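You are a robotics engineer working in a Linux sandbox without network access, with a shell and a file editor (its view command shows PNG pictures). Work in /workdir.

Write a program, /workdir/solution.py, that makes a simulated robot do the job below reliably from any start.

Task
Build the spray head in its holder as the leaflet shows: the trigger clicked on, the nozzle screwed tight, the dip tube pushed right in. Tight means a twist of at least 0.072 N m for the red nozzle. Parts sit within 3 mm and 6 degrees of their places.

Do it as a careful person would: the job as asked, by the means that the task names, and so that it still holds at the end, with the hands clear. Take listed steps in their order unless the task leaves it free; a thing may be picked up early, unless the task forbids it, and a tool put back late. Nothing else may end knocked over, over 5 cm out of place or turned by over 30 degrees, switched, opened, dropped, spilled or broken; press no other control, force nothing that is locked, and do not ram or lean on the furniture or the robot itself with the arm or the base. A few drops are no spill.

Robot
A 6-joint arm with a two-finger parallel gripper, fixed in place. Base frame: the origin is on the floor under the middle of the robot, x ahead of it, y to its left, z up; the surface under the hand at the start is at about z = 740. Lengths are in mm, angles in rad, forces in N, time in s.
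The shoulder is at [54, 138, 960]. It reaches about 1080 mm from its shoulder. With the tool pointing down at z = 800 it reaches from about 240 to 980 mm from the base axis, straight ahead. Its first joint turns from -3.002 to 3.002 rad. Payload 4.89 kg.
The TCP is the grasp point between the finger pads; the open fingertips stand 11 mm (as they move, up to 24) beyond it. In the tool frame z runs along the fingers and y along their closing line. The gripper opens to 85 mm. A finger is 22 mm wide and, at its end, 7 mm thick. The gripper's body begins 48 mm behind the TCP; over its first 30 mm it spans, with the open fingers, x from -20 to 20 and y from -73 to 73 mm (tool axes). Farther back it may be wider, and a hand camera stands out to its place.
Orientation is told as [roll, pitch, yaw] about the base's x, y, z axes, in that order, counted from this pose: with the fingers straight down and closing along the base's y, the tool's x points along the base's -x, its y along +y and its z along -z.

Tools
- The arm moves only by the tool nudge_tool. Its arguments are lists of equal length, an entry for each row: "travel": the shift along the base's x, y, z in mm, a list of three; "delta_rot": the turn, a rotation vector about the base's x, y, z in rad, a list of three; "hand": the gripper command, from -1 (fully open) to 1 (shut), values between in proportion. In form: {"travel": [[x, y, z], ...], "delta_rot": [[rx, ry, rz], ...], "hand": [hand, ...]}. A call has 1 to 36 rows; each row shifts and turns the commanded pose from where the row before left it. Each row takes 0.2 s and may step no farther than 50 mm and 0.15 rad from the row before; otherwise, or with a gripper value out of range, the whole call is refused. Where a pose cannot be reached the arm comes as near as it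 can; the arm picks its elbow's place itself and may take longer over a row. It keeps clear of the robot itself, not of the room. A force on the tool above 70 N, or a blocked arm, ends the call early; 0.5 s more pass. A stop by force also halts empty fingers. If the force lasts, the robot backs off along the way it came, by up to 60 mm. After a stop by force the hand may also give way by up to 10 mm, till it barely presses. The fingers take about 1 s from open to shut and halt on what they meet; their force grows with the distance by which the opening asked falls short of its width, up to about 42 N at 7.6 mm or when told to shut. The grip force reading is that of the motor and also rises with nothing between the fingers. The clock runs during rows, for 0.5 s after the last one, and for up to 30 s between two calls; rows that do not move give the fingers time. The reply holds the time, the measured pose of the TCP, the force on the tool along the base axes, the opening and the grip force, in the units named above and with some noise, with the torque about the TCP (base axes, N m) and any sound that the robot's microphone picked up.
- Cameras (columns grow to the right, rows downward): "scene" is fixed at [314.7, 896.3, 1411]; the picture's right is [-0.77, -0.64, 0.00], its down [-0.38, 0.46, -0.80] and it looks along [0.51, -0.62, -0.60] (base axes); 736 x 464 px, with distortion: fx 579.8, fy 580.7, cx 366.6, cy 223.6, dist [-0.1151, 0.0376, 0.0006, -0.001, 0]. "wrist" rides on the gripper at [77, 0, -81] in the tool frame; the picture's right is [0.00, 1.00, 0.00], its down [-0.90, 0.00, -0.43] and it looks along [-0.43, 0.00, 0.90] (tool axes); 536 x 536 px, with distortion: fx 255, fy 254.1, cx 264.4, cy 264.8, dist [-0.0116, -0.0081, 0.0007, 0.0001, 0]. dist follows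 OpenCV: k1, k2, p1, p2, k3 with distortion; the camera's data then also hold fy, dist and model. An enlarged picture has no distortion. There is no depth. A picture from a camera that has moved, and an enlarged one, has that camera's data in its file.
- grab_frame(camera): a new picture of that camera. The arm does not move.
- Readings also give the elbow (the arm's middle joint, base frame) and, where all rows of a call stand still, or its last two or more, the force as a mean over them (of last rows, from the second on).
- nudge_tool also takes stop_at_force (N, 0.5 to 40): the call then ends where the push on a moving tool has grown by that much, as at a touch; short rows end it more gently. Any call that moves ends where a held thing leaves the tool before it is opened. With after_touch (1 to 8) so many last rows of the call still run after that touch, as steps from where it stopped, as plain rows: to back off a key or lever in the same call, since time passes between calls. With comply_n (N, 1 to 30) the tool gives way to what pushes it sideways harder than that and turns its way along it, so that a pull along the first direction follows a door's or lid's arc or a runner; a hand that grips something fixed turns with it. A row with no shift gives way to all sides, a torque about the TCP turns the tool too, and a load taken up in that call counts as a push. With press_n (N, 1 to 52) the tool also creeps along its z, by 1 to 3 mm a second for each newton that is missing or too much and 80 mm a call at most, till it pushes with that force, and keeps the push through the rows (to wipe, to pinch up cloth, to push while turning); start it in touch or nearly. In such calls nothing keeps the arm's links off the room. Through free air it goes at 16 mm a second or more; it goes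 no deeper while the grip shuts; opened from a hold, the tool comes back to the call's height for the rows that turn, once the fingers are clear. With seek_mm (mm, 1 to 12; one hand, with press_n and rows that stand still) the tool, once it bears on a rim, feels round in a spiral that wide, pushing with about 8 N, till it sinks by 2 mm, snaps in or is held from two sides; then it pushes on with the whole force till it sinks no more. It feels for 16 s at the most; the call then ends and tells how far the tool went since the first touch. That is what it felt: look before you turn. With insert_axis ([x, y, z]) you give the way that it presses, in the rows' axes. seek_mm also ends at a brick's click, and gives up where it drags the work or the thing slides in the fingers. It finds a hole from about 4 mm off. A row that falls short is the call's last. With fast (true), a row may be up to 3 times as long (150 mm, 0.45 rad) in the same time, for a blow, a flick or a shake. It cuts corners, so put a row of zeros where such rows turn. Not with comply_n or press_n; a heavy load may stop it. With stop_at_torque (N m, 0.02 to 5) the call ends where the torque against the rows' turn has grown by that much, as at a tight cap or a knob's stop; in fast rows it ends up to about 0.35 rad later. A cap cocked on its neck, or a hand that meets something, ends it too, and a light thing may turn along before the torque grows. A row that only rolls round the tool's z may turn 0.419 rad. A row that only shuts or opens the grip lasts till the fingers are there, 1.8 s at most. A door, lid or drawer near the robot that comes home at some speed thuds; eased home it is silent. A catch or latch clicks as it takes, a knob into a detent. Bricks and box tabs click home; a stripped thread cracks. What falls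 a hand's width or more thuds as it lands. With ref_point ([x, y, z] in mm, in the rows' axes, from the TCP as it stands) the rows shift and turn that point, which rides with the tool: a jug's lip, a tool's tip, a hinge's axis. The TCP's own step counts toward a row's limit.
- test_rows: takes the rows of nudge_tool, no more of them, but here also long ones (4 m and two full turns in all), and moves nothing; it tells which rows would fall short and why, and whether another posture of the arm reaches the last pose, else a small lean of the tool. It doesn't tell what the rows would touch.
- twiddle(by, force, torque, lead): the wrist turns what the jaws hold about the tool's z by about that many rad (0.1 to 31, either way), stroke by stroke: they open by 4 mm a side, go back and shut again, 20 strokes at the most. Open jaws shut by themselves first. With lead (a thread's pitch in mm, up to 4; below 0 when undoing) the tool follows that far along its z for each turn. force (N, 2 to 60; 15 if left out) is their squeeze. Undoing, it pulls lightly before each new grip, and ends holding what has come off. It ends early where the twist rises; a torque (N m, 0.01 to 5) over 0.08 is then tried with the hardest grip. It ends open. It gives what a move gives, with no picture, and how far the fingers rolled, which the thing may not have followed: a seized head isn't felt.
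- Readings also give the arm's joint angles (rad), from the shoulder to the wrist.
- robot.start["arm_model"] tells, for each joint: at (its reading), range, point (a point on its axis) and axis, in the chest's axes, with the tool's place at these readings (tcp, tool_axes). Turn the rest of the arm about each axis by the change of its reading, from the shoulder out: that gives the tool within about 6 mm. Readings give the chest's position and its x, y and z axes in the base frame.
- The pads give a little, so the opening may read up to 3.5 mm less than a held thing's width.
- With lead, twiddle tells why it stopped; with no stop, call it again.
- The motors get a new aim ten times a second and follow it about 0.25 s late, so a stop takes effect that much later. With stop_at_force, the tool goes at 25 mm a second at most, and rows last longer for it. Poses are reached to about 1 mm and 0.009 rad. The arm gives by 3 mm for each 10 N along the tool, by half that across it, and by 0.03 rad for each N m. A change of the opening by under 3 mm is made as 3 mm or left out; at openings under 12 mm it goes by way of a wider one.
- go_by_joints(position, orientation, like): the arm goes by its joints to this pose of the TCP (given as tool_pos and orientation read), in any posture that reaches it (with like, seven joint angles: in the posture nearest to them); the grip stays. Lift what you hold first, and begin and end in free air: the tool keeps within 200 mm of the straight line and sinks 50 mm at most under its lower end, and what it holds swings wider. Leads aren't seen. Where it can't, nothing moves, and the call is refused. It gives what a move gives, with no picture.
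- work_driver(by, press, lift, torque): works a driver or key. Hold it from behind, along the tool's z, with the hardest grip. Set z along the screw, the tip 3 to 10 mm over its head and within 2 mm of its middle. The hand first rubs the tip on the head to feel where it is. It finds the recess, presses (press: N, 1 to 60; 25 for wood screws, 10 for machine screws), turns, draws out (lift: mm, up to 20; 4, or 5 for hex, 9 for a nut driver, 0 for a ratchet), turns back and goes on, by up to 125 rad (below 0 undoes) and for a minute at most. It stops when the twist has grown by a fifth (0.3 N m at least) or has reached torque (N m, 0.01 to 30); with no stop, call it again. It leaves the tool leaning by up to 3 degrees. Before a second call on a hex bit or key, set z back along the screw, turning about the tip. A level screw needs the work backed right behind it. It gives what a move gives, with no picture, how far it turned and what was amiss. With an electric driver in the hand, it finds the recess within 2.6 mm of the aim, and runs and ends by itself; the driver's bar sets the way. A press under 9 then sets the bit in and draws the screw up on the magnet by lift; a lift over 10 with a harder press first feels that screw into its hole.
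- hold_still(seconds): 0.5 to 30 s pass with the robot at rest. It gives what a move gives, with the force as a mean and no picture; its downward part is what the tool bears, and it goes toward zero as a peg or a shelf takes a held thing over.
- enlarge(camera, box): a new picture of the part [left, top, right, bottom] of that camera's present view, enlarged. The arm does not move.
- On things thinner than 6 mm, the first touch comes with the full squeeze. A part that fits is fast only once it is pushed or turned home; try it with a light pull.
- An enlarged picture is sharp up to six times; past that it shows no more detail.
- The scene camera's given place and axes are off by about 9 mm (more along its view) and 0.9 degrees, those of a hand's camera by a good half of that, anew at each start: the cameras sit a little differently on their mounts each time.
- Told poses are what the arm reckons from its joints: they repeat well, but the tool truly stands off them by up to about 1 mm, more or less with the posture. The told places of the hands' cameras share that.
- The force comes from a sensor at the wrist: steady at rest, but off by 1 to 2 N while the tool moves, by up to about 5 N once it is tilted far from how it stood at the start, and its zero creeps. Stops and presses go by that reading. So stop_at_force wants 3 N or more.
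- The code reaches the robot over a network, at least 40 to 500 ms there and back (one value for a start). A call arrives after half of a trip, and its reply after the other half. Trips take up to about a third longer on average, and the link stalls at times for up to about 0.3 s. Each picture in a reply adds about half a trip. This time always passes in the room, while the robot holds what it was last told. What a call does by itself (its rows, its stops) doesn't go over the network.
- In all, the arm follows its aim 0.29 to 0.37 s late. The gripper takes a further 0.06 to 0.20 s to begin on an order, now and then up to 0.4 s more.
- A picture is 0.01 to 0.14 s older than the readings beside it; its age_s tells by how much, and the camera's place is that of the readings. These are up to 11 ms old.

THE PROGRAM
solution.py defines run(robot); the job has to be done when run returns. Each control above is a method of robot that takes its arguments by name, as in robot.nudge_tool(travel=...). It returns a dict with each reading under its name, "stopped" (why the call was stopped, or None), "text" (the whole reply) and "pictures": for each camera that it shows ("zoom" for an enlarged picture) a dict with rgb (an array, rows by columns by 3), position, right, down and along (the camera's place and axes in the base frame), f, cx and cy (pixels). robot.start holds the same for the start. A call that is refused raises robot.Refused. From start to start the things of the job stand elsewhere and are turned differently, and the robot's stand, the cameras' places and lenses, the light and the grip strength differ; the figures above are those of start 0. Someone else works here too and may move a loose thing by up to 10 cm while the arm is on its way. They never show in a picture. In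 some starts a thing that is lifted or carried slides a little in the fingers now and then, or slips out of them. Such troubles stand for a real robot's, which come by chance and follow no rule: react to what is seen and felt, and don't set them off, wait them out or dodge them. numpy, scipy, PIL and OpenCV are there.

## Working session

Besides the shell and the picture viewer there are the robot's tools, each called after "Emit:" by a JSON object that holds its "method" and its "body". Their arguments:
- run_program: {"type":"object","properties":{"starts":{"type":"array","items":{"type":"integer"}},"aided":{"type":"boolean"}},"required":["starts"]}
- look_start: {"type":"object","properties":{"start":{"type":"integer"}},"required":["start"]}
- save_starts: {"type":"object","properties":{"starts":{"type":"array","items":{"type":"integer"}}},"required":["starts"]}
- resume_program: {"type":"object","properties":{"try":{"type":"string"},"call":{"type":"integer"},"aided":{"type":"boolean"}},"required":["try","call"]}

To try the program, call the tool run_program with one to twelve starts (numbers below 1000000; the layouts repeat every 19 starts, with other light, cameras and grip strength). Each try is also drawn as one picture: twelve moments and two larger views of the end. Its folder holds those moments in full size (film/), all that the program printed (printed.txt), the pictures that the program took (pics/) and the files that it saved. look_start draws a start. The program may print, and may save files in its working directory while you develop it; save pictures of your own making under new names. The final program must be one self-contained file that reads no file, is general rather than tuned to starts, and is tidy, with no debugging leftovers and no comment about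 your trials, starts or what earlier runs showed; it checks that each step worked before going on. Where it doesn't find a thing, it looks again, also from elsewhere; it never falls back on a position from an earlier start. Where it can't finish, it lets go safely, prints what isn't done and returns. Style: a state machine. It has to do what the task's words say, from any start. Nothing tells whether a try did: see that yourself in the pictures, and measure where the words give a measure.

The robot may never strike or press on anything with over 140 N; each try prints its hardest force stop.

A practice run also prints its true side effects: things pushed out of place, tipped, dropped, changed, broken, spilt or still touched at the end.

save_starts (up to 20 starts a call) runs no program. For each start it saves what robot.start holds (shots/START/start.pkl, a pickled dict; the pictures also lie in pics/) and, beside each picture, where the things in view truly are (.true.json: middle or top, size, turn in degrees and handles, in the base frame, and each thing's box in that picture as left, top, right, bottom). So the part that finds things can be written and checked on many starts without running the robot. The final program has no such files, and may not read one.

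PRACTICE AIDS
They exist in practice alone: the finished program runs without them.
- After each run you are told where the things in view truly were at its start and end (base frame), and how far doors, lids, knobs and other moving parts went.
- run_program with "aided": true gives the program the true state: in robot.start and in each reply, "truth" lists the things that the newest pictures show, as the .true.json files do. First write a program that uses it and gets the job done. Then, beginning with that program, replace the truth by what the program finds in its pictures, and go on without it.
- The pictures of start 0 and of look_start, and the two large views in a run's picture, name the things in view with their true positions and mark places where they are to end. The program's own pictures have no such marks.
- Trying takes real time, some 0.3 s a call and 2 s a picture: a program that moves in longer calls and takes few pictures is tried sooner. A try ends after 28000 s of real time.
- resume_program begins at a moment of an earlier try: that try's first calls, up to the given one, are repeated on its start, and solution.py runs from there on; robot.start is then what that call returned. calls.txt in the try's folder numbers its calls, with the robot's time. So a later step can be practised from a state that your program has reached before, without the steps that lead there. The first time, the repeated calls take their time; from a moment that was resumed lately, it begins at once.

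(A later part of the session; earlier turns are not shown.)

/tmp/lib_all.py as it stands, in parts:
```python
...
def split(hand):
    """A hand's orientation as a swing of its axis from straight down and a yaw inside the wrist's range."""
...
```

```bash
cd /workdir && cat src/d_arm.py | grep -v "#DBG"
```

```text
# ---------------------------------------------------------------- the arm

SHOULDER = np.array([60.0, 0.0, 960.0])


def hand_command(width):
    return float(np.clip(1 - width / 42.6, -1, 1))


Posture = namedtuple("Posture", "base stretch roll sideways joints")


def posture(hand):
    """Base angle, shoulder-to-wrist distance, wrist roll, sideways lean and wrist joint places for a hand pose."""
    axis = hand[:3, 2]
    wrist = hand[:3, 3] - 242.2 * axis
    base = heading(wrist - SHOULDER) - np.arcsin(134 / max(norm((wrist - SHOULDER)[:2]), 135))
    side = np.array([-np.sin(base), np.cos(base), 0])
    knuckle = unit(np.cross(side, axis))
    level = np.cross(axis, knuckle)
    roll = np.arctan2(np.cross(level, hand[:3, 1]) @ axis, level @ hand[:3, 1])
    joints = wrist + np.cumsum([0 * side, 99.7 * knuckle, -67 * side, -67 * side], 0)
    return Posture(base, norm(joints[-1] - SHOULDER), roll, axis @ side, joints)


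def reachable(hand):
    arm = posture(hand)
    return 300 < arm.stretch < 809 and abs(arm.roll) < 2.95 and abs(arm.sideways) < 0.8 and hand[2, 2] < -0.6


def split(hand):
    """A hand's orientation as a swing of its axis from straight down and a yaw inside the wrist's range."""
    axis = hand[:3, 2]
    swing = np.cross(-UP, axis)
    swing *= angle_between(-UP, axis) / max(norm(swing), 1e-9)
    base, _, roll, *_ = posture(hand)
    yaw = heading(-(turn(*-swing) @ hand)[:3, 0])
    return np.r_[hand[:3, 3], swing, base - roll + wrap(yaw - base + roll)]


def between(start, goal, step, turn_step=0.13):
    """Poses from start (left out) to goal, along a straight line."""
    a, b = split(start), split(goal)
    n = int(np.ceil(max(norm(b[:3] - a[:3]) / step, (norm(b[3:6] - a[3:6]) + abs(b[6] - a[6])) / turn_step, 1)))
    return [shift(*s[:3]) @ turn(*s[3:6]) @ hand_at((0, 0, 0), s[6]) for s in np.linspace(a, b, n + 1)[1:]]


class Arm:
    """Moves in absolute poses, the grip, and the wrist camera."""

    def __init__(self, robot):
        self.robot = robot
        self.reading = robot.start
        self.aim = self.pose
        self.command = hand_command(self.width)
        self.mount = CAMERA_ON_HAND
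        self.clicks = 0
        picture = robot.start["pictures"]["wrist"]
        self.lens = picture["f"], np.array([picture["cx"], picture["cy"]]), np.array(picture["rgb"].shape[1::-1])

    @property
    def pose(self):
        T = shift(*self.reading["tool_pos"])
        T[:3, :3] = Rotation.from_euler("xyz", self.reading["orientation"]).as_matrix()
        return T @ hand_at((0, 0, 0))

    @property
    def width(self):
        return self.reading["width"]

    @property
    def force(self):
        return np.array(self.reading["wrist_force"])

    def follow(self, poses, **options):
        """Runs through the poses, one a row. Returns why the arm stopped early, or None."""
        poses = [shift(*(pose[:3, 3].round(1) - pose[:3, 3])) @ pose for pose in poses]  # rows count in 0.1 mm
        for first in range(0, len(poses), 36):
            part = [self.aim] + poses[first:first + 36]
            self.reading = self.robot.nudge_tool(
                travel=[(b - a)[:3, 3].tolist() for a, b in zip(part, part[1:])],
                delta_rot=[rotvec(b @ inv(a)).tolist() for a, b in zip(part, part[1:])],
                hand=[self.command] * (len(part) - 1), **options)
            self.clicks += any(sound in str(self.reading.get("heard")) for sound in ("snap", "click"))
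            if self.reading["stopped"]:
                self.aim = self.pose
                if "left the tool" in self.reading["stopped"]:
                    raise Setback("the part has left the fingers")
                return self.reading["stopped"]
            self.aim = part[-1]
        return None

    def move(self, *goals, step=40.0):
        """Moves through free air, and makes sure that the hand got there."""
        poses = [self.aim]
        for goal in goals:
            upright = norm((goal - poses[-1])[:2, 3]) < 2
            poses += between(poses[-1], goal, min(step, 15) if upright else step) + [goal]
        stopped = self.follow(poses[1:])
        if stopped or norm((self.pose - goals[-1])[:3, 3]) > 4:
            self.aim = self.pose
            raise Setback(f"a move fell short ({stopped})")
        self.aim = shift(*(0.25 * (self.pose - self.aim)[:3, 3]).round(1)) @ self.aim  # keeps track of any drift

    def give_way(self, way):
        """Takes away the push along a direction."""
        self.follow([shift(*way * ((self.pose - self.aim)[:3, 3] @ way)) @ self.aim])

    def feel(self, offset, step=1.5):
        """Shifts the hand slowly, as far as the offset or a touch. Returns how far short a touch has left it.

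        The force reading is only steady at rest, so a stop counts once a small further push meets resistance.
        """
        start, goal, way, free = self.aim, shift(*offset) @ self.aim, unit(offset), self.force
        for _ in range(5):
            stopped = self.follow(between(self.aim, goal, step) + [goal], stop_at_force=6)
            if stopped:
                self.aim = shift(*(way * ((self.pose - start)[:3, 3] @ way)).round(1)) @ start
                self.follow([shift(*1.3 * way) @ self.aim])
            if (free - self.force) @ way > 2 or norm(free - self.force) > 5:
                self.give_way(way)
                break
            if not stopped or (goal - self.aim)[:3, 3] @ way < 0.3:
                return 0.0
        return max((goal - self.pose)[:3, 3] @ way, 0.0)

    def press(self, way, force, travel):
        """Pushes on in small steps until a click, or up to this force or travel. Returns whether it met the force."""
        start, free, clicks, push = self.pose, self.force, self.clicks, 0.0
        while self.clicks == clicks and push < force and (self.pose - start)[:3, 3] @ way < travel:
            if self.follow([shift(*way * (0.8 - 0.8 * way[2])) @ self.aim] * 2):
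                break
            push = (free - self.force) @ way
        self.give_way(way)
        return push >= force

    def screw(self, length, pitch, torque):
        """Screws what is held on, by a length at most. Returns after what length it met the torque, or None."""
        self.reading = self.robot.twiddle(by=2 * np.pi * length / pitch, force=15, torque=torque, lead=pitch)
        self.aim, self.command = self.pose, hand_command(self.width)
        tight = "torque asked" in str(self.reading["stopped"])
        return self.reading["fingers rolled"] * pitch / (2 * np.pi) if tight else None

    def set_grip(self, width):
        self.command = hand_command(width)
        self.follow([self.aim])

    def look(self, point, radius):
        """An enlarged picture of a ball round a point."""
        q = apply(inv(self.pose @ self.mount), point)
        f, centre, size = self.lens
        half = np.clip(f * radius * norm(q) / q[2] ** 2, size.min() / 12, size.min() / 2)
        middle = np.clip(f * q[:2] / q[2] + centre, half, size - half)
        box = [int(round(edge)) for edge in (*(middle - half), *(middle + half))]
        return View(self.robot.enlarge(camera="wrist", box=box)["pictures"]["zoom"], self.mount, self.width)
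```

Emit:
{"method": "run_program", "body": {"starts": [283,284,285,286,287,288,289,290,291,292,293,294]}}

```text
start 283: the program ran to its end; ended at 861 s after 441 calls; force stops 0; side effects: none; picture: runs/052_start283/film.png
truly, at the start (base frame, mm): spray head holder middle [740.0, 370.0, 772.0], turned -90.0 degrees; pump body middle [810.0, 650.0, 785.0], turned 76.0 degrees; steel spring middle [867.0, 322.0, 747.0], turned 105.0 degrees; blue piston middle [701.0, 168.0, 761.0], turned -13.0 degrees; orange swirl pin middle [645.0, 224.0, 759.0], turned 41.0 degrees; white dip tube middle [568.0, 195.0, 745.0], turned -91.0 degrees; green trigger middle [682.0, 533.0, 757.0], turned 65.0 degrees; red nozzle middle [841.0, 126.0, 760.0], turned -147.0 degrees
truly, at the end (base frame, mm): spray head holder middle [740.0, 370.0, 772.0], turned -90.0 degrees; pump body middle [741.0, 423.0, 809.0], turned -90.0 degrees; blue piston middle [741.0, 424.0, 819.0], turned 64.0 degrees; white dip tube middle [741.0, 322.0, 789.0], turned -90.0 degrees; green trigger middle [741.0, 415.0, 834.0], turned -89.0 degrees; red nozzle middle [741.0, 448.0, 844.0], turned -146.0 degrees; blue work board middle [720.0, 370.0, 755.0], turned -90.0 degrees; leaflet middle [1010.0, 340.0, 873.0], turned -96.0 degrees
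setback: the tube met something above its seat
setback: the tube is not held as planned
setback: the part has left the fingers
done: the spray head is built

start 284: the program ran to its end; ended at 747 s after 381 calls; force stops 0; side effects: none; picture: runs/052_start284/film.png
truly, at the start (base frame, mm): spray head holder middle [657.0, 324.0, 772.0], turned 85.0 degrees; pump body middle [732.0, 589.0, 785.0], turned -26.0 degrees; steel spring middle [550.0, 69.0, 756.0], turned -13.0 degrees; blue piston middle [460.0, 176.0, 747.0], turned -88.0 degrees; orange swirl pin middle [489.0, 237.0, 759.0], turned -39.0 degrees; white dip tube middle [537.0, 118.0, 754.0], turned 13.0 degrees; green trigger middle [537.0, 445.0, 757.0], turned -58.0 degrees; red nozzle middle [734.0, 77.0, 760.0], turned 145.0 degrees; blue work board middle [620.0, 320.0, 755.0], turned -90.0 degrees
truly, at the end (base frame, mm): spray head holder middle [657.0, 323.0, 772.0], turned 85.0 degrees; pump body middle [652.0, 271.0, 809.0], turned 86.0 degrees; blue piston middle [651.0, 270.0, 819.0], turned -22.0 degrees; white dip tube middle [660.0, 372.0, 789.0], turned 85.0 degrees; green trigger middle [652.0, 279.0, 834.0], turned 86.0 degrees; red nozzle middle [650.0, 246.0, 844.0], turned 132.0 degrees; leaflet middle [878.0, 270.0, 873.0], turned -89.0 degrees; blue work board middle [620.0, 320.0, 755.0], turned -90.0 degrees
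done: the spray head is built

start 285: the program ran to its end; ended at 623 s after 312 calls; force stops 0; side effects: none; picture: runs/052_start285/film.png
truly, at the start (base frame, mm): spray head holder middle [768.0, 337.0, 772.0], turned 44.0 degrees; pump body middle [829.0, 519.0, 785.0], turned -112.0 degrees; steel spring middle [850.0, 79.0, 756.0], turned 36.0 degrees; blue piston middle [605.0, 269.0, 761.0], turned -31.0 degrees; orange swirl pin middle [779.0, 202.0, 759.0], turned 38.0 degrees; white dip tube middle [679.0, 194.0, 757.0], turned -170.0 degrees; green trigger middle [705.0, 527.0, 757.0], turned 171.0 degrees; red nozzle middle [810.0, 110.0, 760.0], turned -90.0 degrees; blue work board middle [720.0, 370.0, 755.0], turned -90.0 degrees
truly, at the end (base frame, mm): spray head holder middle [768.0, 337.0, 772.0], turned 44.0 degrees; pump body middle [730.0, 300.0, 809.0], turned 44.0 degrees; blue piston middle [730.0, 299.0, 819.0], turned -22.0 degrees; white dip tube middle [803.0, 370.0, 789.0], turned 44.0 degrees; green trigger middle [736.0, 305.0, 834.0], turned 44.0 degrees; red nozzle middle [712.0, 282.0, 844.0], turned -93.0 degrees; blue work board middle [720.0, 370.0, 755.0], turned -90.0 degrees; leaflet middle [997.0, 462.0, 873.0], turned -93.0 degrees
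done: the spray head is built

start 286: the program ran to its end; ended at 769 s after 365 calls; force stops 0; side effects: none; picture: runs/052_start286/film.png
truly, at the start (base frame, mm): spray head holder middle [586.0, 299.0, 772.0], turned 125.0 degrees; pump body middle [741.0, 481.0, 785.0], turned 73.0 degrees; steel spring middle [636.0, -9.0, 756.0], turned 131.0 degrees; blue piston middle [742.0, 185.0, 761.0], turned -160.0 degrees; orange swirl pin middle [672.0, 77.0, 759.0], turned -151.0 degrees; white dip tube middle [539.0, 62.0, 762.0], turned 46.0 degrees; green trigger middle [572.0, 468.0, 757.0], turned -12.0 degrees; red nozzle middle [743.0, 1.0, 760.0], turned -143.0 degrees
truly, at the end (base frame, mm): spray head holder middle [587.0, 299.0, 772.0], turned 125.0 degrees; pump body middle [617.0, 256.0, 809.0], turned 125.0 degrees; blue piston middle [618.0, 255.0, 819.0], turned 153.0 degrees; white dip tube middle [558.0, 339.0, 789.0], turned 126.0 degrees; green trigger middle [613.0, 262.0, 834.0], turned 125.0 degrees; red nozzle middle [632.0, 236.0, 844.0], turned -157.0 degrees; blue work board middle [620.0, 270.0, 755.0], turned -90.0 degrees; leaflet middle [907.0, 234.0, 873.0], turned -84.0 degrees
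setback: the part has left the fingers
done: the spray head is built

start 287: the program ran to its end; ended at 571 s after 285 calls; force stops 0; side effects: none; picture: runs/052_start287/film.png
truly, at the start (base frame, mm): spray head holder middle [735.0, 361.0, 772.0], turned 93.0 degrees; pump body middle [815.0, 511.0, 785.0], turned 16.0 degrees; steel spring middle [666.0, 44.0, 756.0], turned 173.0 degrees; blue piston middle [844.0, 228.0, 761.0], turned -86.0 degrees; orange swirl pin middle [696.0, 94.0, 759.0], turned 144.0 degrees; white dip tube middle [585.0, 76.0, 752.0], turned 120.0 degrees; green trigger middle [689.0, 532.0, 757.0], turned -165.0 degrees; red nozzle middle [789.0, 52.0, 760.0], turned 165.0 degrees
truly, at the end (base frame, mm): spray head holder middle [735.0, 361.0, 772.0], turned 93.0 degrees; pump body middle [738.0, 308.0, 809.0], turned 94.0 degrees; blue piston middle [737.0, 308.0, 819.0], turned -21.0 degrees; white dip tube middle [731.0, 409.0, 789.0], turned 94.0 degrees; green trigger middle [737.0, 316.0, 834.0], turned 94.0 degrees; red nozzle middle [739.0, 284.0, 844.0], turned 166.0 degrees; blue work board middle [720.0, 320.0, 755.0], turned -90.0 degrees; leaflet middle [1031.0, 340.0, 873.0], turned -95.0 degrees
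done: the spray head is built

start 288: the program ran to its end; ended at 1173 s after 534 calls; force stops 0; side effects: none; picture: runs/052_start288/film.png
truly, at the start (base frame, mm): spray head holder middle [590.0, 320.0, 772.0], turned -90.0 degrees; pump body middle [584.0, 638.0, 785.0], turned 101.0 degrees; steel spring middle [718.0, 302.0, 746.0], turned 132.0 degrees; blue piston middle [549.0, 135.0, 761.0], turned 53.0 degrees; orange swirl pin middle [702.0, 252.0, 759.0], turned -17.0 degrees; white dip tube middle [489.0, 179.0, 766.0], turned 82.0 degrees; green trigger middle [495.0, 513.0, 765.0], turned -90.0 degrees; red nozzle middle [725.0, 16.0, 750.0], turned -114.0 degrees
truly, at the end (base frame, mm): spray head holder middle [590.0, 321.0, 772.0], turned -90.0 degrees; pump body middle [590.0, 373.0, 809.0], turned -90.0 degrees; blue piston middle [590.0, 375.0, 819.0], turned 106.0 degrees; white dip tube middle [590.0, 272.0, 789.0], turned -90.0 degrees; green trigger middle [590.0, 366.0, 834.0], turned -90.0 degrees; red nozzle middle [590.0, 398.0, 844.0], turned 71.0 degrees; blue work board middle [570.0, 320.0, 755.0], turned -90.0 degrees; leaflet middle [851.0, 344.0, 873.0], turned -97.0 degrees
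setback: the body is not to be seen
setback: the piston has moved
setback: the part has left the fingers
setback: the pin is not in its place
done: the spray head is built

start 289: the program ran to its end; ended at 598 s after 311 calls; force stops 0; side effects: none; picture: runs/052_start289/film.png
truly, at the start (base frame, mm): spray head holder middle [620.0, 342.0, 772.0], turned 89.0 degrees; pump body middle [713.0, 656.0, 785.0], turned 51.0 degrees; steel spring middle [587.0, 94.0, 756.0], turned -96.0 degrees; blue piston middle [754.0, 179.0, 761.0], turned 113.0 degrees; orange swirl pin middle [506.0, 288.0, 759.0], turned -90.0 degrees; white dip tube middle [517.0, 158.0, 752.0], turned 175.0 degrees; green trigger middle [593.0, 599.0, 757.0], turned 132.0 degrees; red nozzle middle [722.0, 124.0, 760.0], turned 89.0 degrees
truly, at the end (base frame, mm): spray head holder middle [621.0, 342.0, 772.0], turned 89.0 degrees; pump body middle [620.0, 289.0, 809.0], turned 89.0 degrees; blue piston middle [620.0, 288.0, 819.0], turned 161.0 degrees; white dip tube middle [622.0, 390.0, 789.0], turned 89.0 degrees; green trigger middle [620.0, 297.0, 834.0], turned 88.0 degrees; red nozzle middle [619.0, 264.0, 844.0], turned 61.0 degrees; blue work board middle [620.0, 370.0, 755.0], turned -90.0 degrees; leaflet middle [925.0, 454.0, 873.0], turned -98.0 degrees
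done: the spray head is built

start 290: the program ran to its end; ended at 987 s after 408 calls; force stops 0; side effects: none; picture: runs/052_start290/film.png
truly, at the start (base frame, mm): spray head holder middle [574.0, 315.0, 772.0], turned -61.0 degrees; pump body middle [607.0, 584.0, 785.0], turned -18.0 degrees; steel spring middle [457.0, 68.0, 756.0], turned -154.0 degrees; blue piston middle [481.0, 130.0, 761.0], turned -3.0 degrees; orange swirl pin middle [492.0, 96.0, 759.0], turned 115.0 degrees; white dip tube middle [466.0, 173.0, 752.0], turned -174.0 degrees; green trigger middle [523.0, 514.0, 757.0], turned 165.0 degrees; red nozzle middle [728.0, 58.0, 750.0], turned 89.0 degrees
truly, at the end (base frame, mm): spray head holder middle [573.0, 316.0, 772.0], turned -61.0 degrees; pump body middle [548.0, 361.0, 809.0], turned -60.0 degrees; blue piston middle [547.0, 363.0, 819.0], turned -47.0 degrees; white dip tube middle [597.0, 273.0, 789.0], turned -60.0 degrees; green trigger middle [551.0, 355.0, 834.0], turned -61.0 degrees; red nozzle middle [535.0, 383.0, 844.0], turned 127.0 degrees; blue work board middle [565.0, 317.0, 755.0], turned -90.0 degrees; leaflet middle [866.0, 402.0, 873.0], turned -95.0 degrees
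done: the spray head is built

start 291: the program ran to its end; ended at 656 s after 326 calls; force stops 0; side effects: none; picture: runs/052_start291/film.png
truly, at the start (base frame, mm): spray head holder middle [634.0, 350.0, 772.0], turned 36.0 degrees; pump body middle [639.0, 610.0, 785.0], turned 179.0 degrees; steel spring middle [610.0, 44.0, 756.0], turned 6.0 degrees; blue piston middle [741.0, 159.0, 761.0], turned -18.0 degrees; orange swirl pin middle [602.0, 115.0, 759.0], turned -53.0 degrees; white dip tube middle [541.0, 182.0, 754.0], turned -172.0 degrees; green trigger middle [529.0, 554.0, 757.0], turned 81.0 degrees; red nozzle middle [672.0, 70.0, 760.0], turned 20.0 degrees; blue work board middle [613.0, 321.0, 755.0], turned -90.0 degrees
truly, at the end (base frame, mm): spray head holder middle [634.0, 350.0, 772.0], turned 36.0 degrees; pump body middle [592.0, 319.0, 809.0], turned 36.0 degrees; blue piston middle [591.0, 319.0, 819.0], turned 4.0 degrees; white dip tube middle [674.0, 379.0, 789.0], turned 36.0 degrees; green trigger middle [598.0, 324.0, 834.0], turned 35.0 degrees; red nozzle middle [571.0, 305.0, 844.0], turned 13.0 degrees; blue work board middle [612.0, 321.0, 755.0], turned -90.0 degrees; leaflet middle [891.0, 269.0, 873.0], turned -84.0 degrees
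setback: the part has left the fingers
done: the spray head is built

start 292: the program ran to its end; ended at 869 s after 403 calls; force stops 0; side effects: none; picture: runs/052_start292/film.png
truly, at the start (base frame, mm): spray head holder middle [790.0, 420.0, 772.0], turned -90.0 degrees; pump body middle [851.0, 687.0, 785.0], turned -99.0 degrees; steel spring middle [738.0, 162.0, 756.0], turned 31.0 degrees; blue piston middle [848.0, 198.0, 761.0], turned -54.0 degrees; orange swirl pin middle [861.0, 406.0, 759.0], turned 137.0 degrees; white dip tube middle [660.0, 188.0, 754.0], turned 106.0 degrees; green trigger middle [717.0, 644.0, 757.0], turned -55.0 degrees; red nozzle middle [841.0, 143.0, 760.0], turned 155.0 degrees
truly, at the end (base frame, mm): spray head holder middle [790.0, 420.0, 772.0], turned -90.0 degrees; pump body middle [791.0, 473.0, 809.0], turned -90.0 degrees; blue piston middle [791.0, 474.0, 819.0], turned 20.0 degrees; white dip tube middle [791.0, 372.0, 789.0], turned -90.0 degrees; green trigger middle [791.0, 465.0, 834.0], turned -89.0 degrees; red nozzle middle [791.0, 498.0, 844.0], turned 123.0 degrees; blue work board middle [770.0, 420.0, 755.0], turned -90.0 degrees; leaflet middle [1068.0, 469.0, 873.0], turned -102.0 degrees
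setback: the spring has moved
setback: the nozzle is not held as planned
done: the spray head is built

start 293: the program ran to its end; ended at 831 s after 355 calls; force stops 0; side effects: none; picture: runs/052_start293/film.png
truly, at the start (base frame, mm): spray head holder middle [699.0, 351.0, 772.0], turned -78.0 degrees; pump body middle [687.0, 553.0, 785.0], turned 6.0 degrees; steel spring middle [615.0, 41.0, 756.0], turned -123.0 degrees; blue piston middle [546.0, 182.0, 761.0], turned 37.0 degrees; orange swirl pin middle [725.0, 88.0, 759.0], turned 81.0 degrees; white dip tube middle [590.0, 138.0, 764.0], turned -90.0 degrees; green trigger middle [631.0, 500.0, 757.0], turned 5.0 degrees; red nozzle middle [834.0, 38.0, 750.0], turned -95.0 degrees
truly, at the end (base frame, mm): spray head holder middle [699.0, 351.0, 772.0], turned -78.0 degrees; pump body middle [689.0, 403.0, 809.0], turned -78.0 degrees; blue piston middle [689.0, 403.0, 819.0], turned 138.0 degrees; white dip tube middle [709.0, 304.0, 789.0], turned -78.0 degrees; green trigger middle [691.0, 396.0, 834.0], turned -78.0 degrees; red nozzle middle [684.0, 427.0, 844.0], turned -24.0 degrees; blue work board middle [670.0, 320.0, 755.0], turned -90.0 degrees; leaflet middle [929.0, 315.0, 873.0], turned -91.0 degrees
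setback: the part has left the fingers
done: the spray head is built

start 294: the program ran to its end; ended at 692 s after 340 calls; force stops 0; side effects: none; picture: runs/052_start294/film.png
truly, at the start (base frame, mm): spray head holder middle [694.0, 381.0, 772.0], turned -79.0 degrees; pump body middle [758.0, 617.0, 785.0], turned 82.0 degrees; steel spring middle [526.0, 58.0, 747.0], turned 177.0 degrees; blue piston middle [791.0, 160.0, 761.0], turned -124.0 degrees; orange swirl pin middle [635.0, 172.0, 759.0], turned 150.0 degrees; white dip tube middle [572.0, 84.0, 765.0], turned 71.0 degrees; green trigger middle [595.0, 513.0, 765.0], turned -90.0 degrees; red nozzle middle [761.0, 47.0, 760.0], turned -113.0 degrees; blue work board middle [670.0, 320.0, 755.0], turned -90.0 degrees
truly, at the end (base frame, mm): spray head holder middle [694.0, 382.0, 772.0], turned -79.0 degrees; pump body middle [684.0, 433.0, 809.0], turned -78.0 degrees; blue piston middle [684.0, 435.0, 819.0], turned -23.0 degrees; white dip tube middle [704.0, 334.0, 789.0], turned -79.0 degrees; green trigger middle [686.0, 426.0, 834.0], turned -78.0 degrees; red nozzle middle [679.0, 458.0, 844.0], turned -101.0 degrees; blue work board middle [670.0, 320.0, 755.0], turned -90.0 degrees; leaflet middle [959.0, 266.0, 873.0], turned -79.0 degrees
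done: the spray head is built
```

View /workdir/runs/052_start288/film.png

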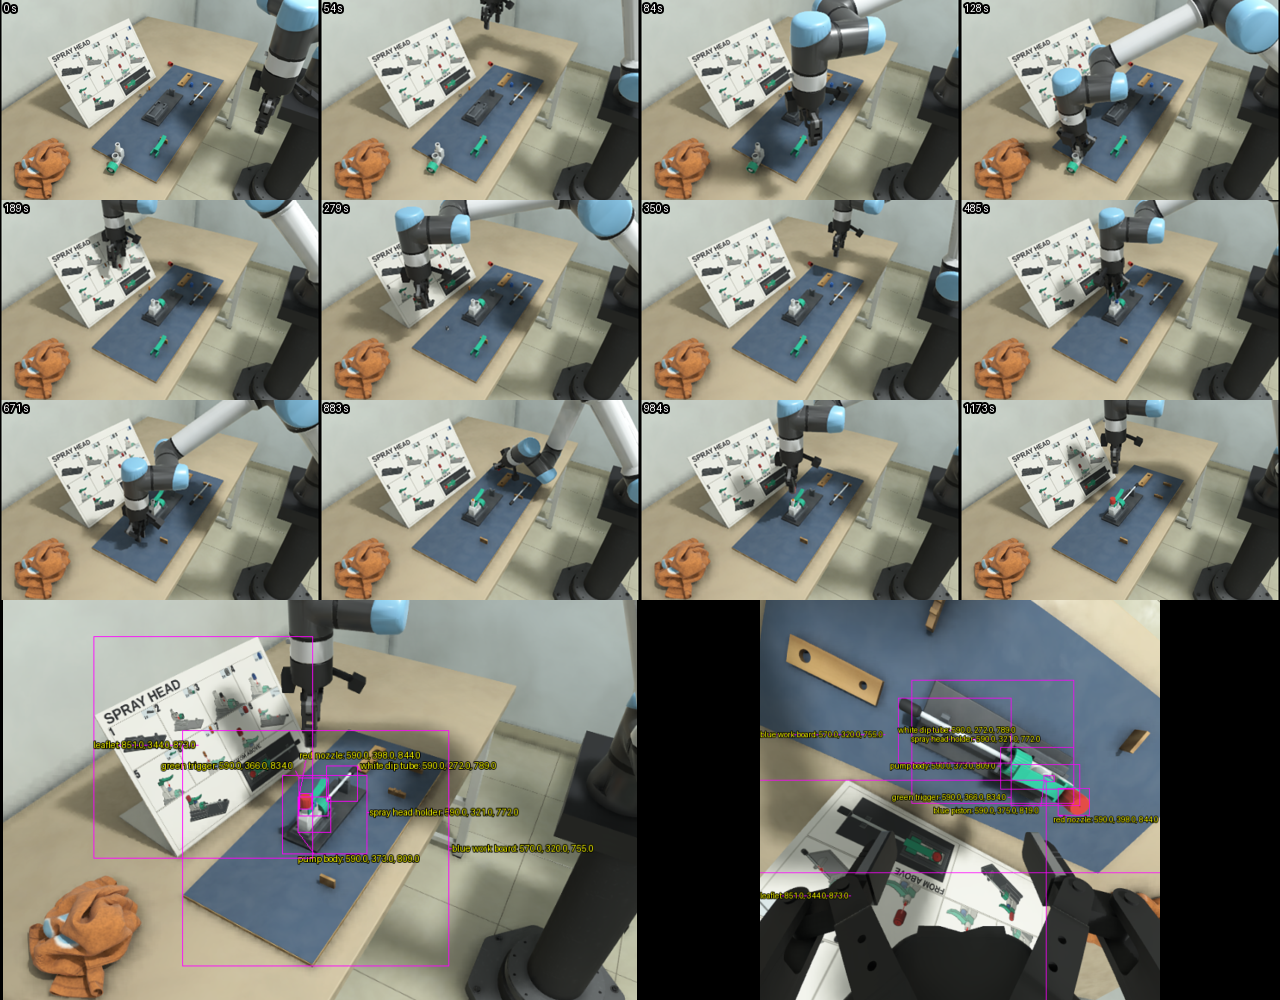

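```bash
cd /workdir && ls runs/052_start288/pics | grep png | head -20; ls runs/052_start288/pics | grep -c png; head -40 runs/052_start288/calls.txt | cut -c1-150; grep -n "left the tool" runs/052_start288/calls.txt | cut -c1-200; python3 - <<'E'
import cv2,numpy as np,glob,os
fs=sorted(glob.glob('/workdir/runs/052_start288/pics/*_zoom.png'),key=lambda f:int(os.path.basename(f).split('_')[0]))[2:14]
ims=[cv2.resize(cv2.imread(f),(400,400)) for f in fs]
for i,f in zip(ims,fs): cv2.putText(i,os.path.basename(f)[:4],(5,20),0,0.7,(0,255,255),2)
cv2.imwrite('/tmp/a.png',np.vstack([np.hstack(ims[k:k+4]) for k in (0,4,8)]))
E
```

```text
000_scene.png
000_wrist.png
002_zoom.png
004_zoom.png
005_scene.png
009_zoom.png
011_zoom.png
014_zoom.png
017_zoom.png
019_zoom.png
022_zoom.png
026_zoom.png
027_zoom.png
030_zoom.png
033_zoom.png
036_zoom.png
038_zoom.png
041_zoom.png
043_zoom.png
046_zoom.png
168
1 1.2 s nudge_tool
2 1.5 s enlarge
3 3.5 s nudge_tool
4 3.8 s enlarge
5 5.1 s grab_frame
6 10.4 s nudge_tool
7 12.4 s nudge_tool
8 12.7 s enlarge
9 15.4 s nudge_tool
10 15.7 s enlarge
11 18.5 s nudge_tool
12 18.8 s enlarge
13 21.2 s nudge_tool
14 21.5 s enlarge
15 24.2 s nudge_tool
16 24.5 s enlarge
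17 27.3 s nudge_tool
18 27.5 s enlarge
19 54.2 s nudge_tool
20 57.8 s nudge_tool
21 58.1 s enlarge
22 59.8 s enlarge
23 62.6 s nudge_tool
24 62.8 s enlarge
25 65.2 s nudge_tool
26 65.5 s enlarge
27 77.9 s nudge_tool
28 78.2 s enlarge
29 80.8 s nudge_tool
30 81.1 s enlarge
31 83.7 s nudge_tool
32 84.0 s enlarge
33 86.3 s nudge_tool
34 86.6 s enlarge
35 89.2 s nudge_tool
36 89.5 s enlarge
37 92.8 s nudge_tool
38 93.1 s enlarge
39 99.9 s nudge_tool
40 100.2 s enlarge
```

View /tmp/a.png

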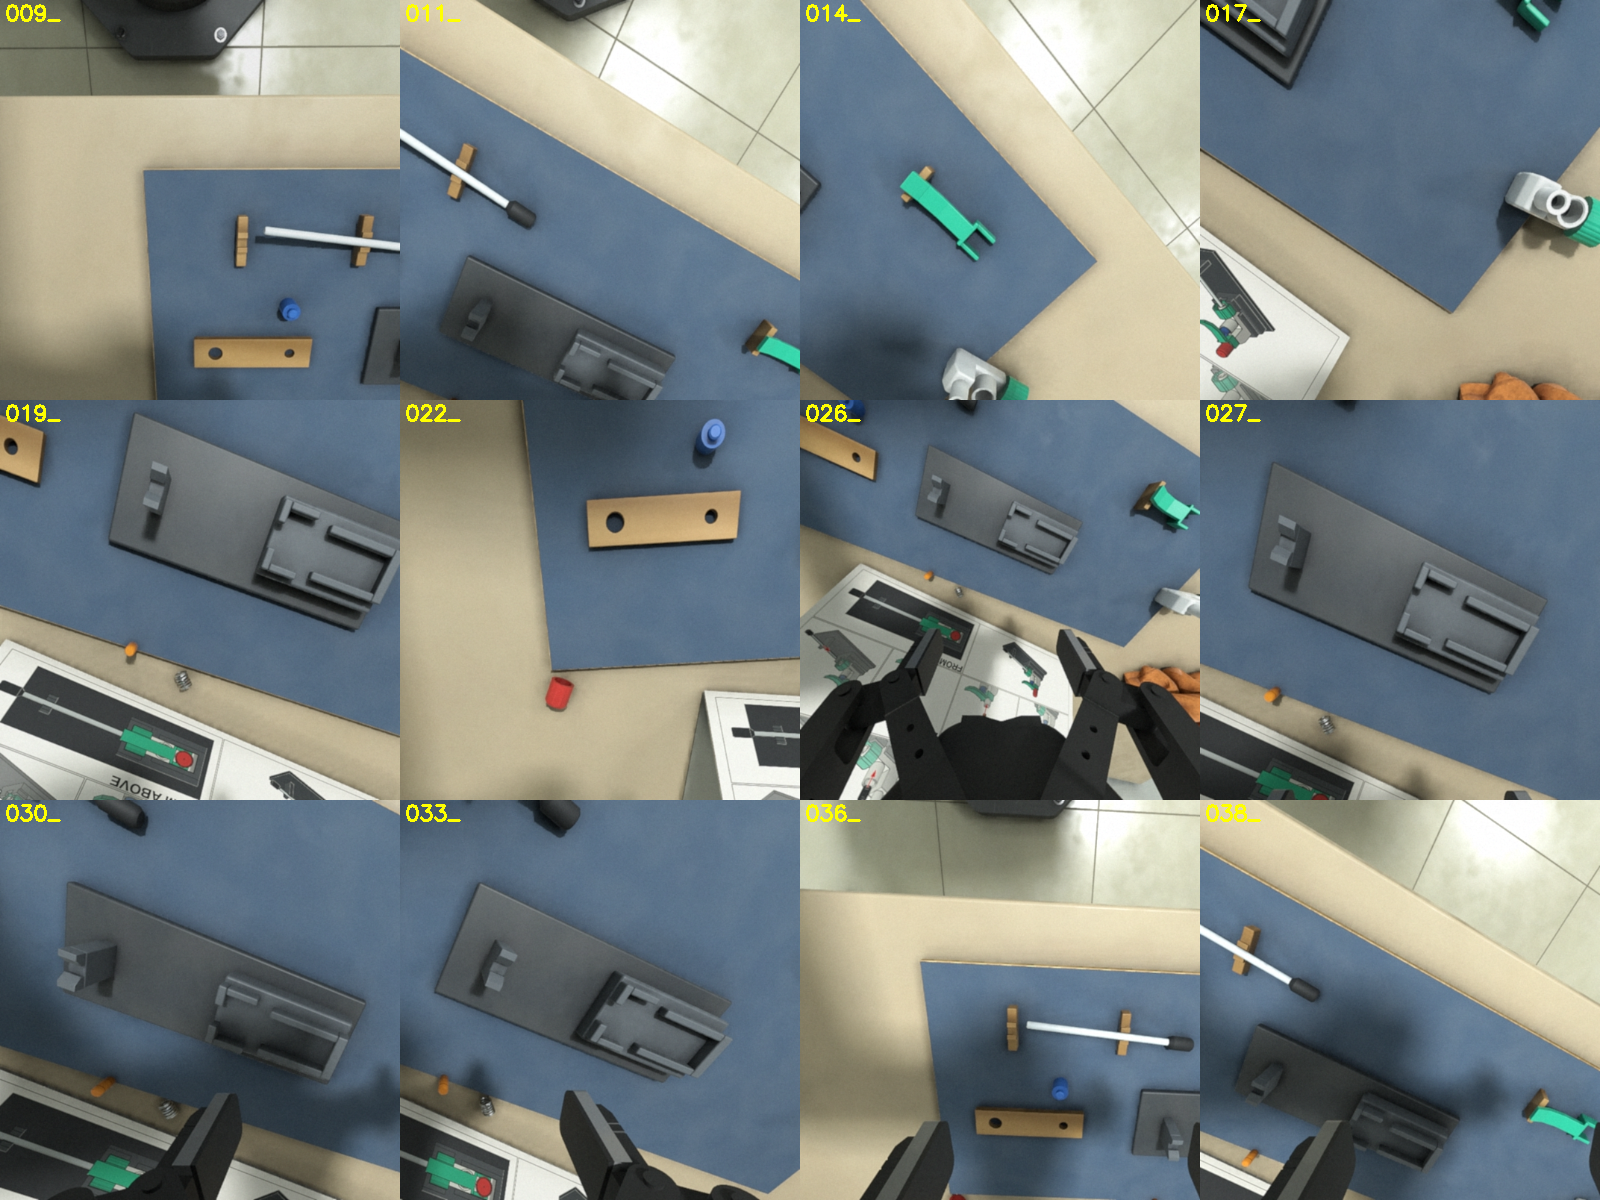

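```bash
cd /workdir && cat > dev/hidden.py <<'E'
import cv2,numpy as np,glob,os,sys
tiles=[]
for d in sorted(glob.glob(f'/workdir/runs/{sys.argv[1]}_*')):
    calls=[l.split()[3] for l in open(d+'/calls.txt') if len(l.split())>3]
    fs=sorted(glob.glob(d+'/pics/*_zoom.png'),key=lambda f:int(os.path.basename(f).split('_')[0]))
    en=[k for k,c in enumerate(calls) if c=='enlarge']; F=dict(zip(en[::-1],fs[::-1]))
    tw=calls.index('twiddle'); pin=F[max(k for k in F if k<tw)]
    # the line-up pictures come as two enlargements in a row; the piston's is the last one with blue in it and no trigger
    best=None
    for k in sorted(F):
        if k<tw and k-1 in F and k-2 not in F:
            h=cv2.cvtColor(cv2.imread(F[k-1]),cv2.COLOR_BGR2HSV)[200:340,200:340]
            blue=((abs(h[...,0].astype(int)-110)<10)&(h[...,1]>120)).mean()
            g=cv2.cvtColor(cv2.imread(F[k]),cv2.COLOR_BGR2HSV); white=((g[...,1]<60)&(g[...,2]>70)).mean()
            if blue>0.5 and white>0.12 and best is None: best=F[k]
    t=[cv2.resize(cv2.imread(f),(260,260)) if f else np.zeros((260,260,3),np.uint8) for f in (best,pin)]
    t=np.hstack(t); cv2.putText(t,d[-3:],(5,20),0,0.7,(0,255,255),2); tiles.append(t)
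cv2.imwrite('/tmp/a.png',np.vstack([np.hstack(tiles[k:k+3]) for k in range(0,12,3)]))
E
python3 dev/hidden.py 052
```

```text
(no output)
```

View /tmp/a.png

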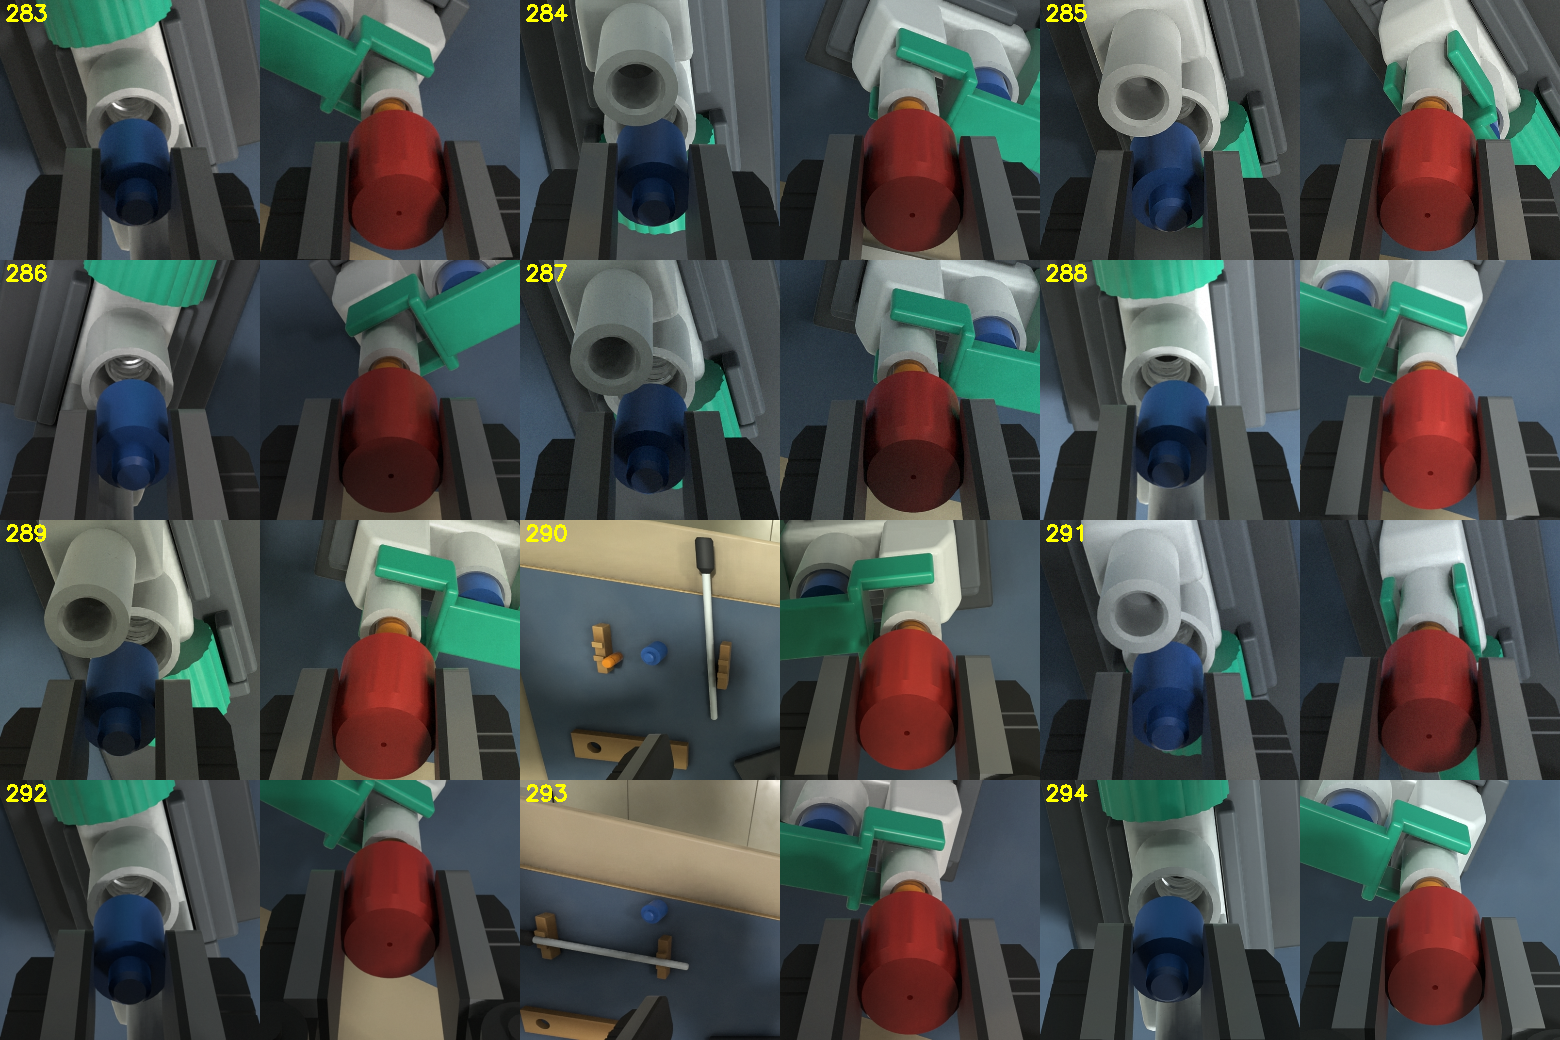

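```bash
cd /workdir && python3 - <<'E'
import cv2,numpy as np,glob,os
out=[]
for s in (292,):
    d=f'/workdir/runs/052_start{s}'
    fs=sorted(glob.glob(d+'/pics/*_zoom.png'),key=lambda f:int(os.path.basename(f).split('_')[0]))
    for f in fs:
        im=cv2.imread(f); h=cv2.cvtColor(im,cv2.COLOR_BGR2HSV)
        o=((abs(h[...,0].astype(int)-14)<6)&(h[...,1]>170)&(h[...,2]>70))[200:340,200:340].mean()
        g=((abs(h[...,0].astype(int)-80)<10)&(h[...,1]>120)).mean()
        if o>0.1 and g>0.05: out.append(cv2.resize(im,(300,300)))
cv2.imwrite('/tmp/a.png',np.hstack(out[-4:]))
E
md5sum solution.py
```

```text
2f4291d4ad841d47c25f8a2d71f1217e  solution.py
```

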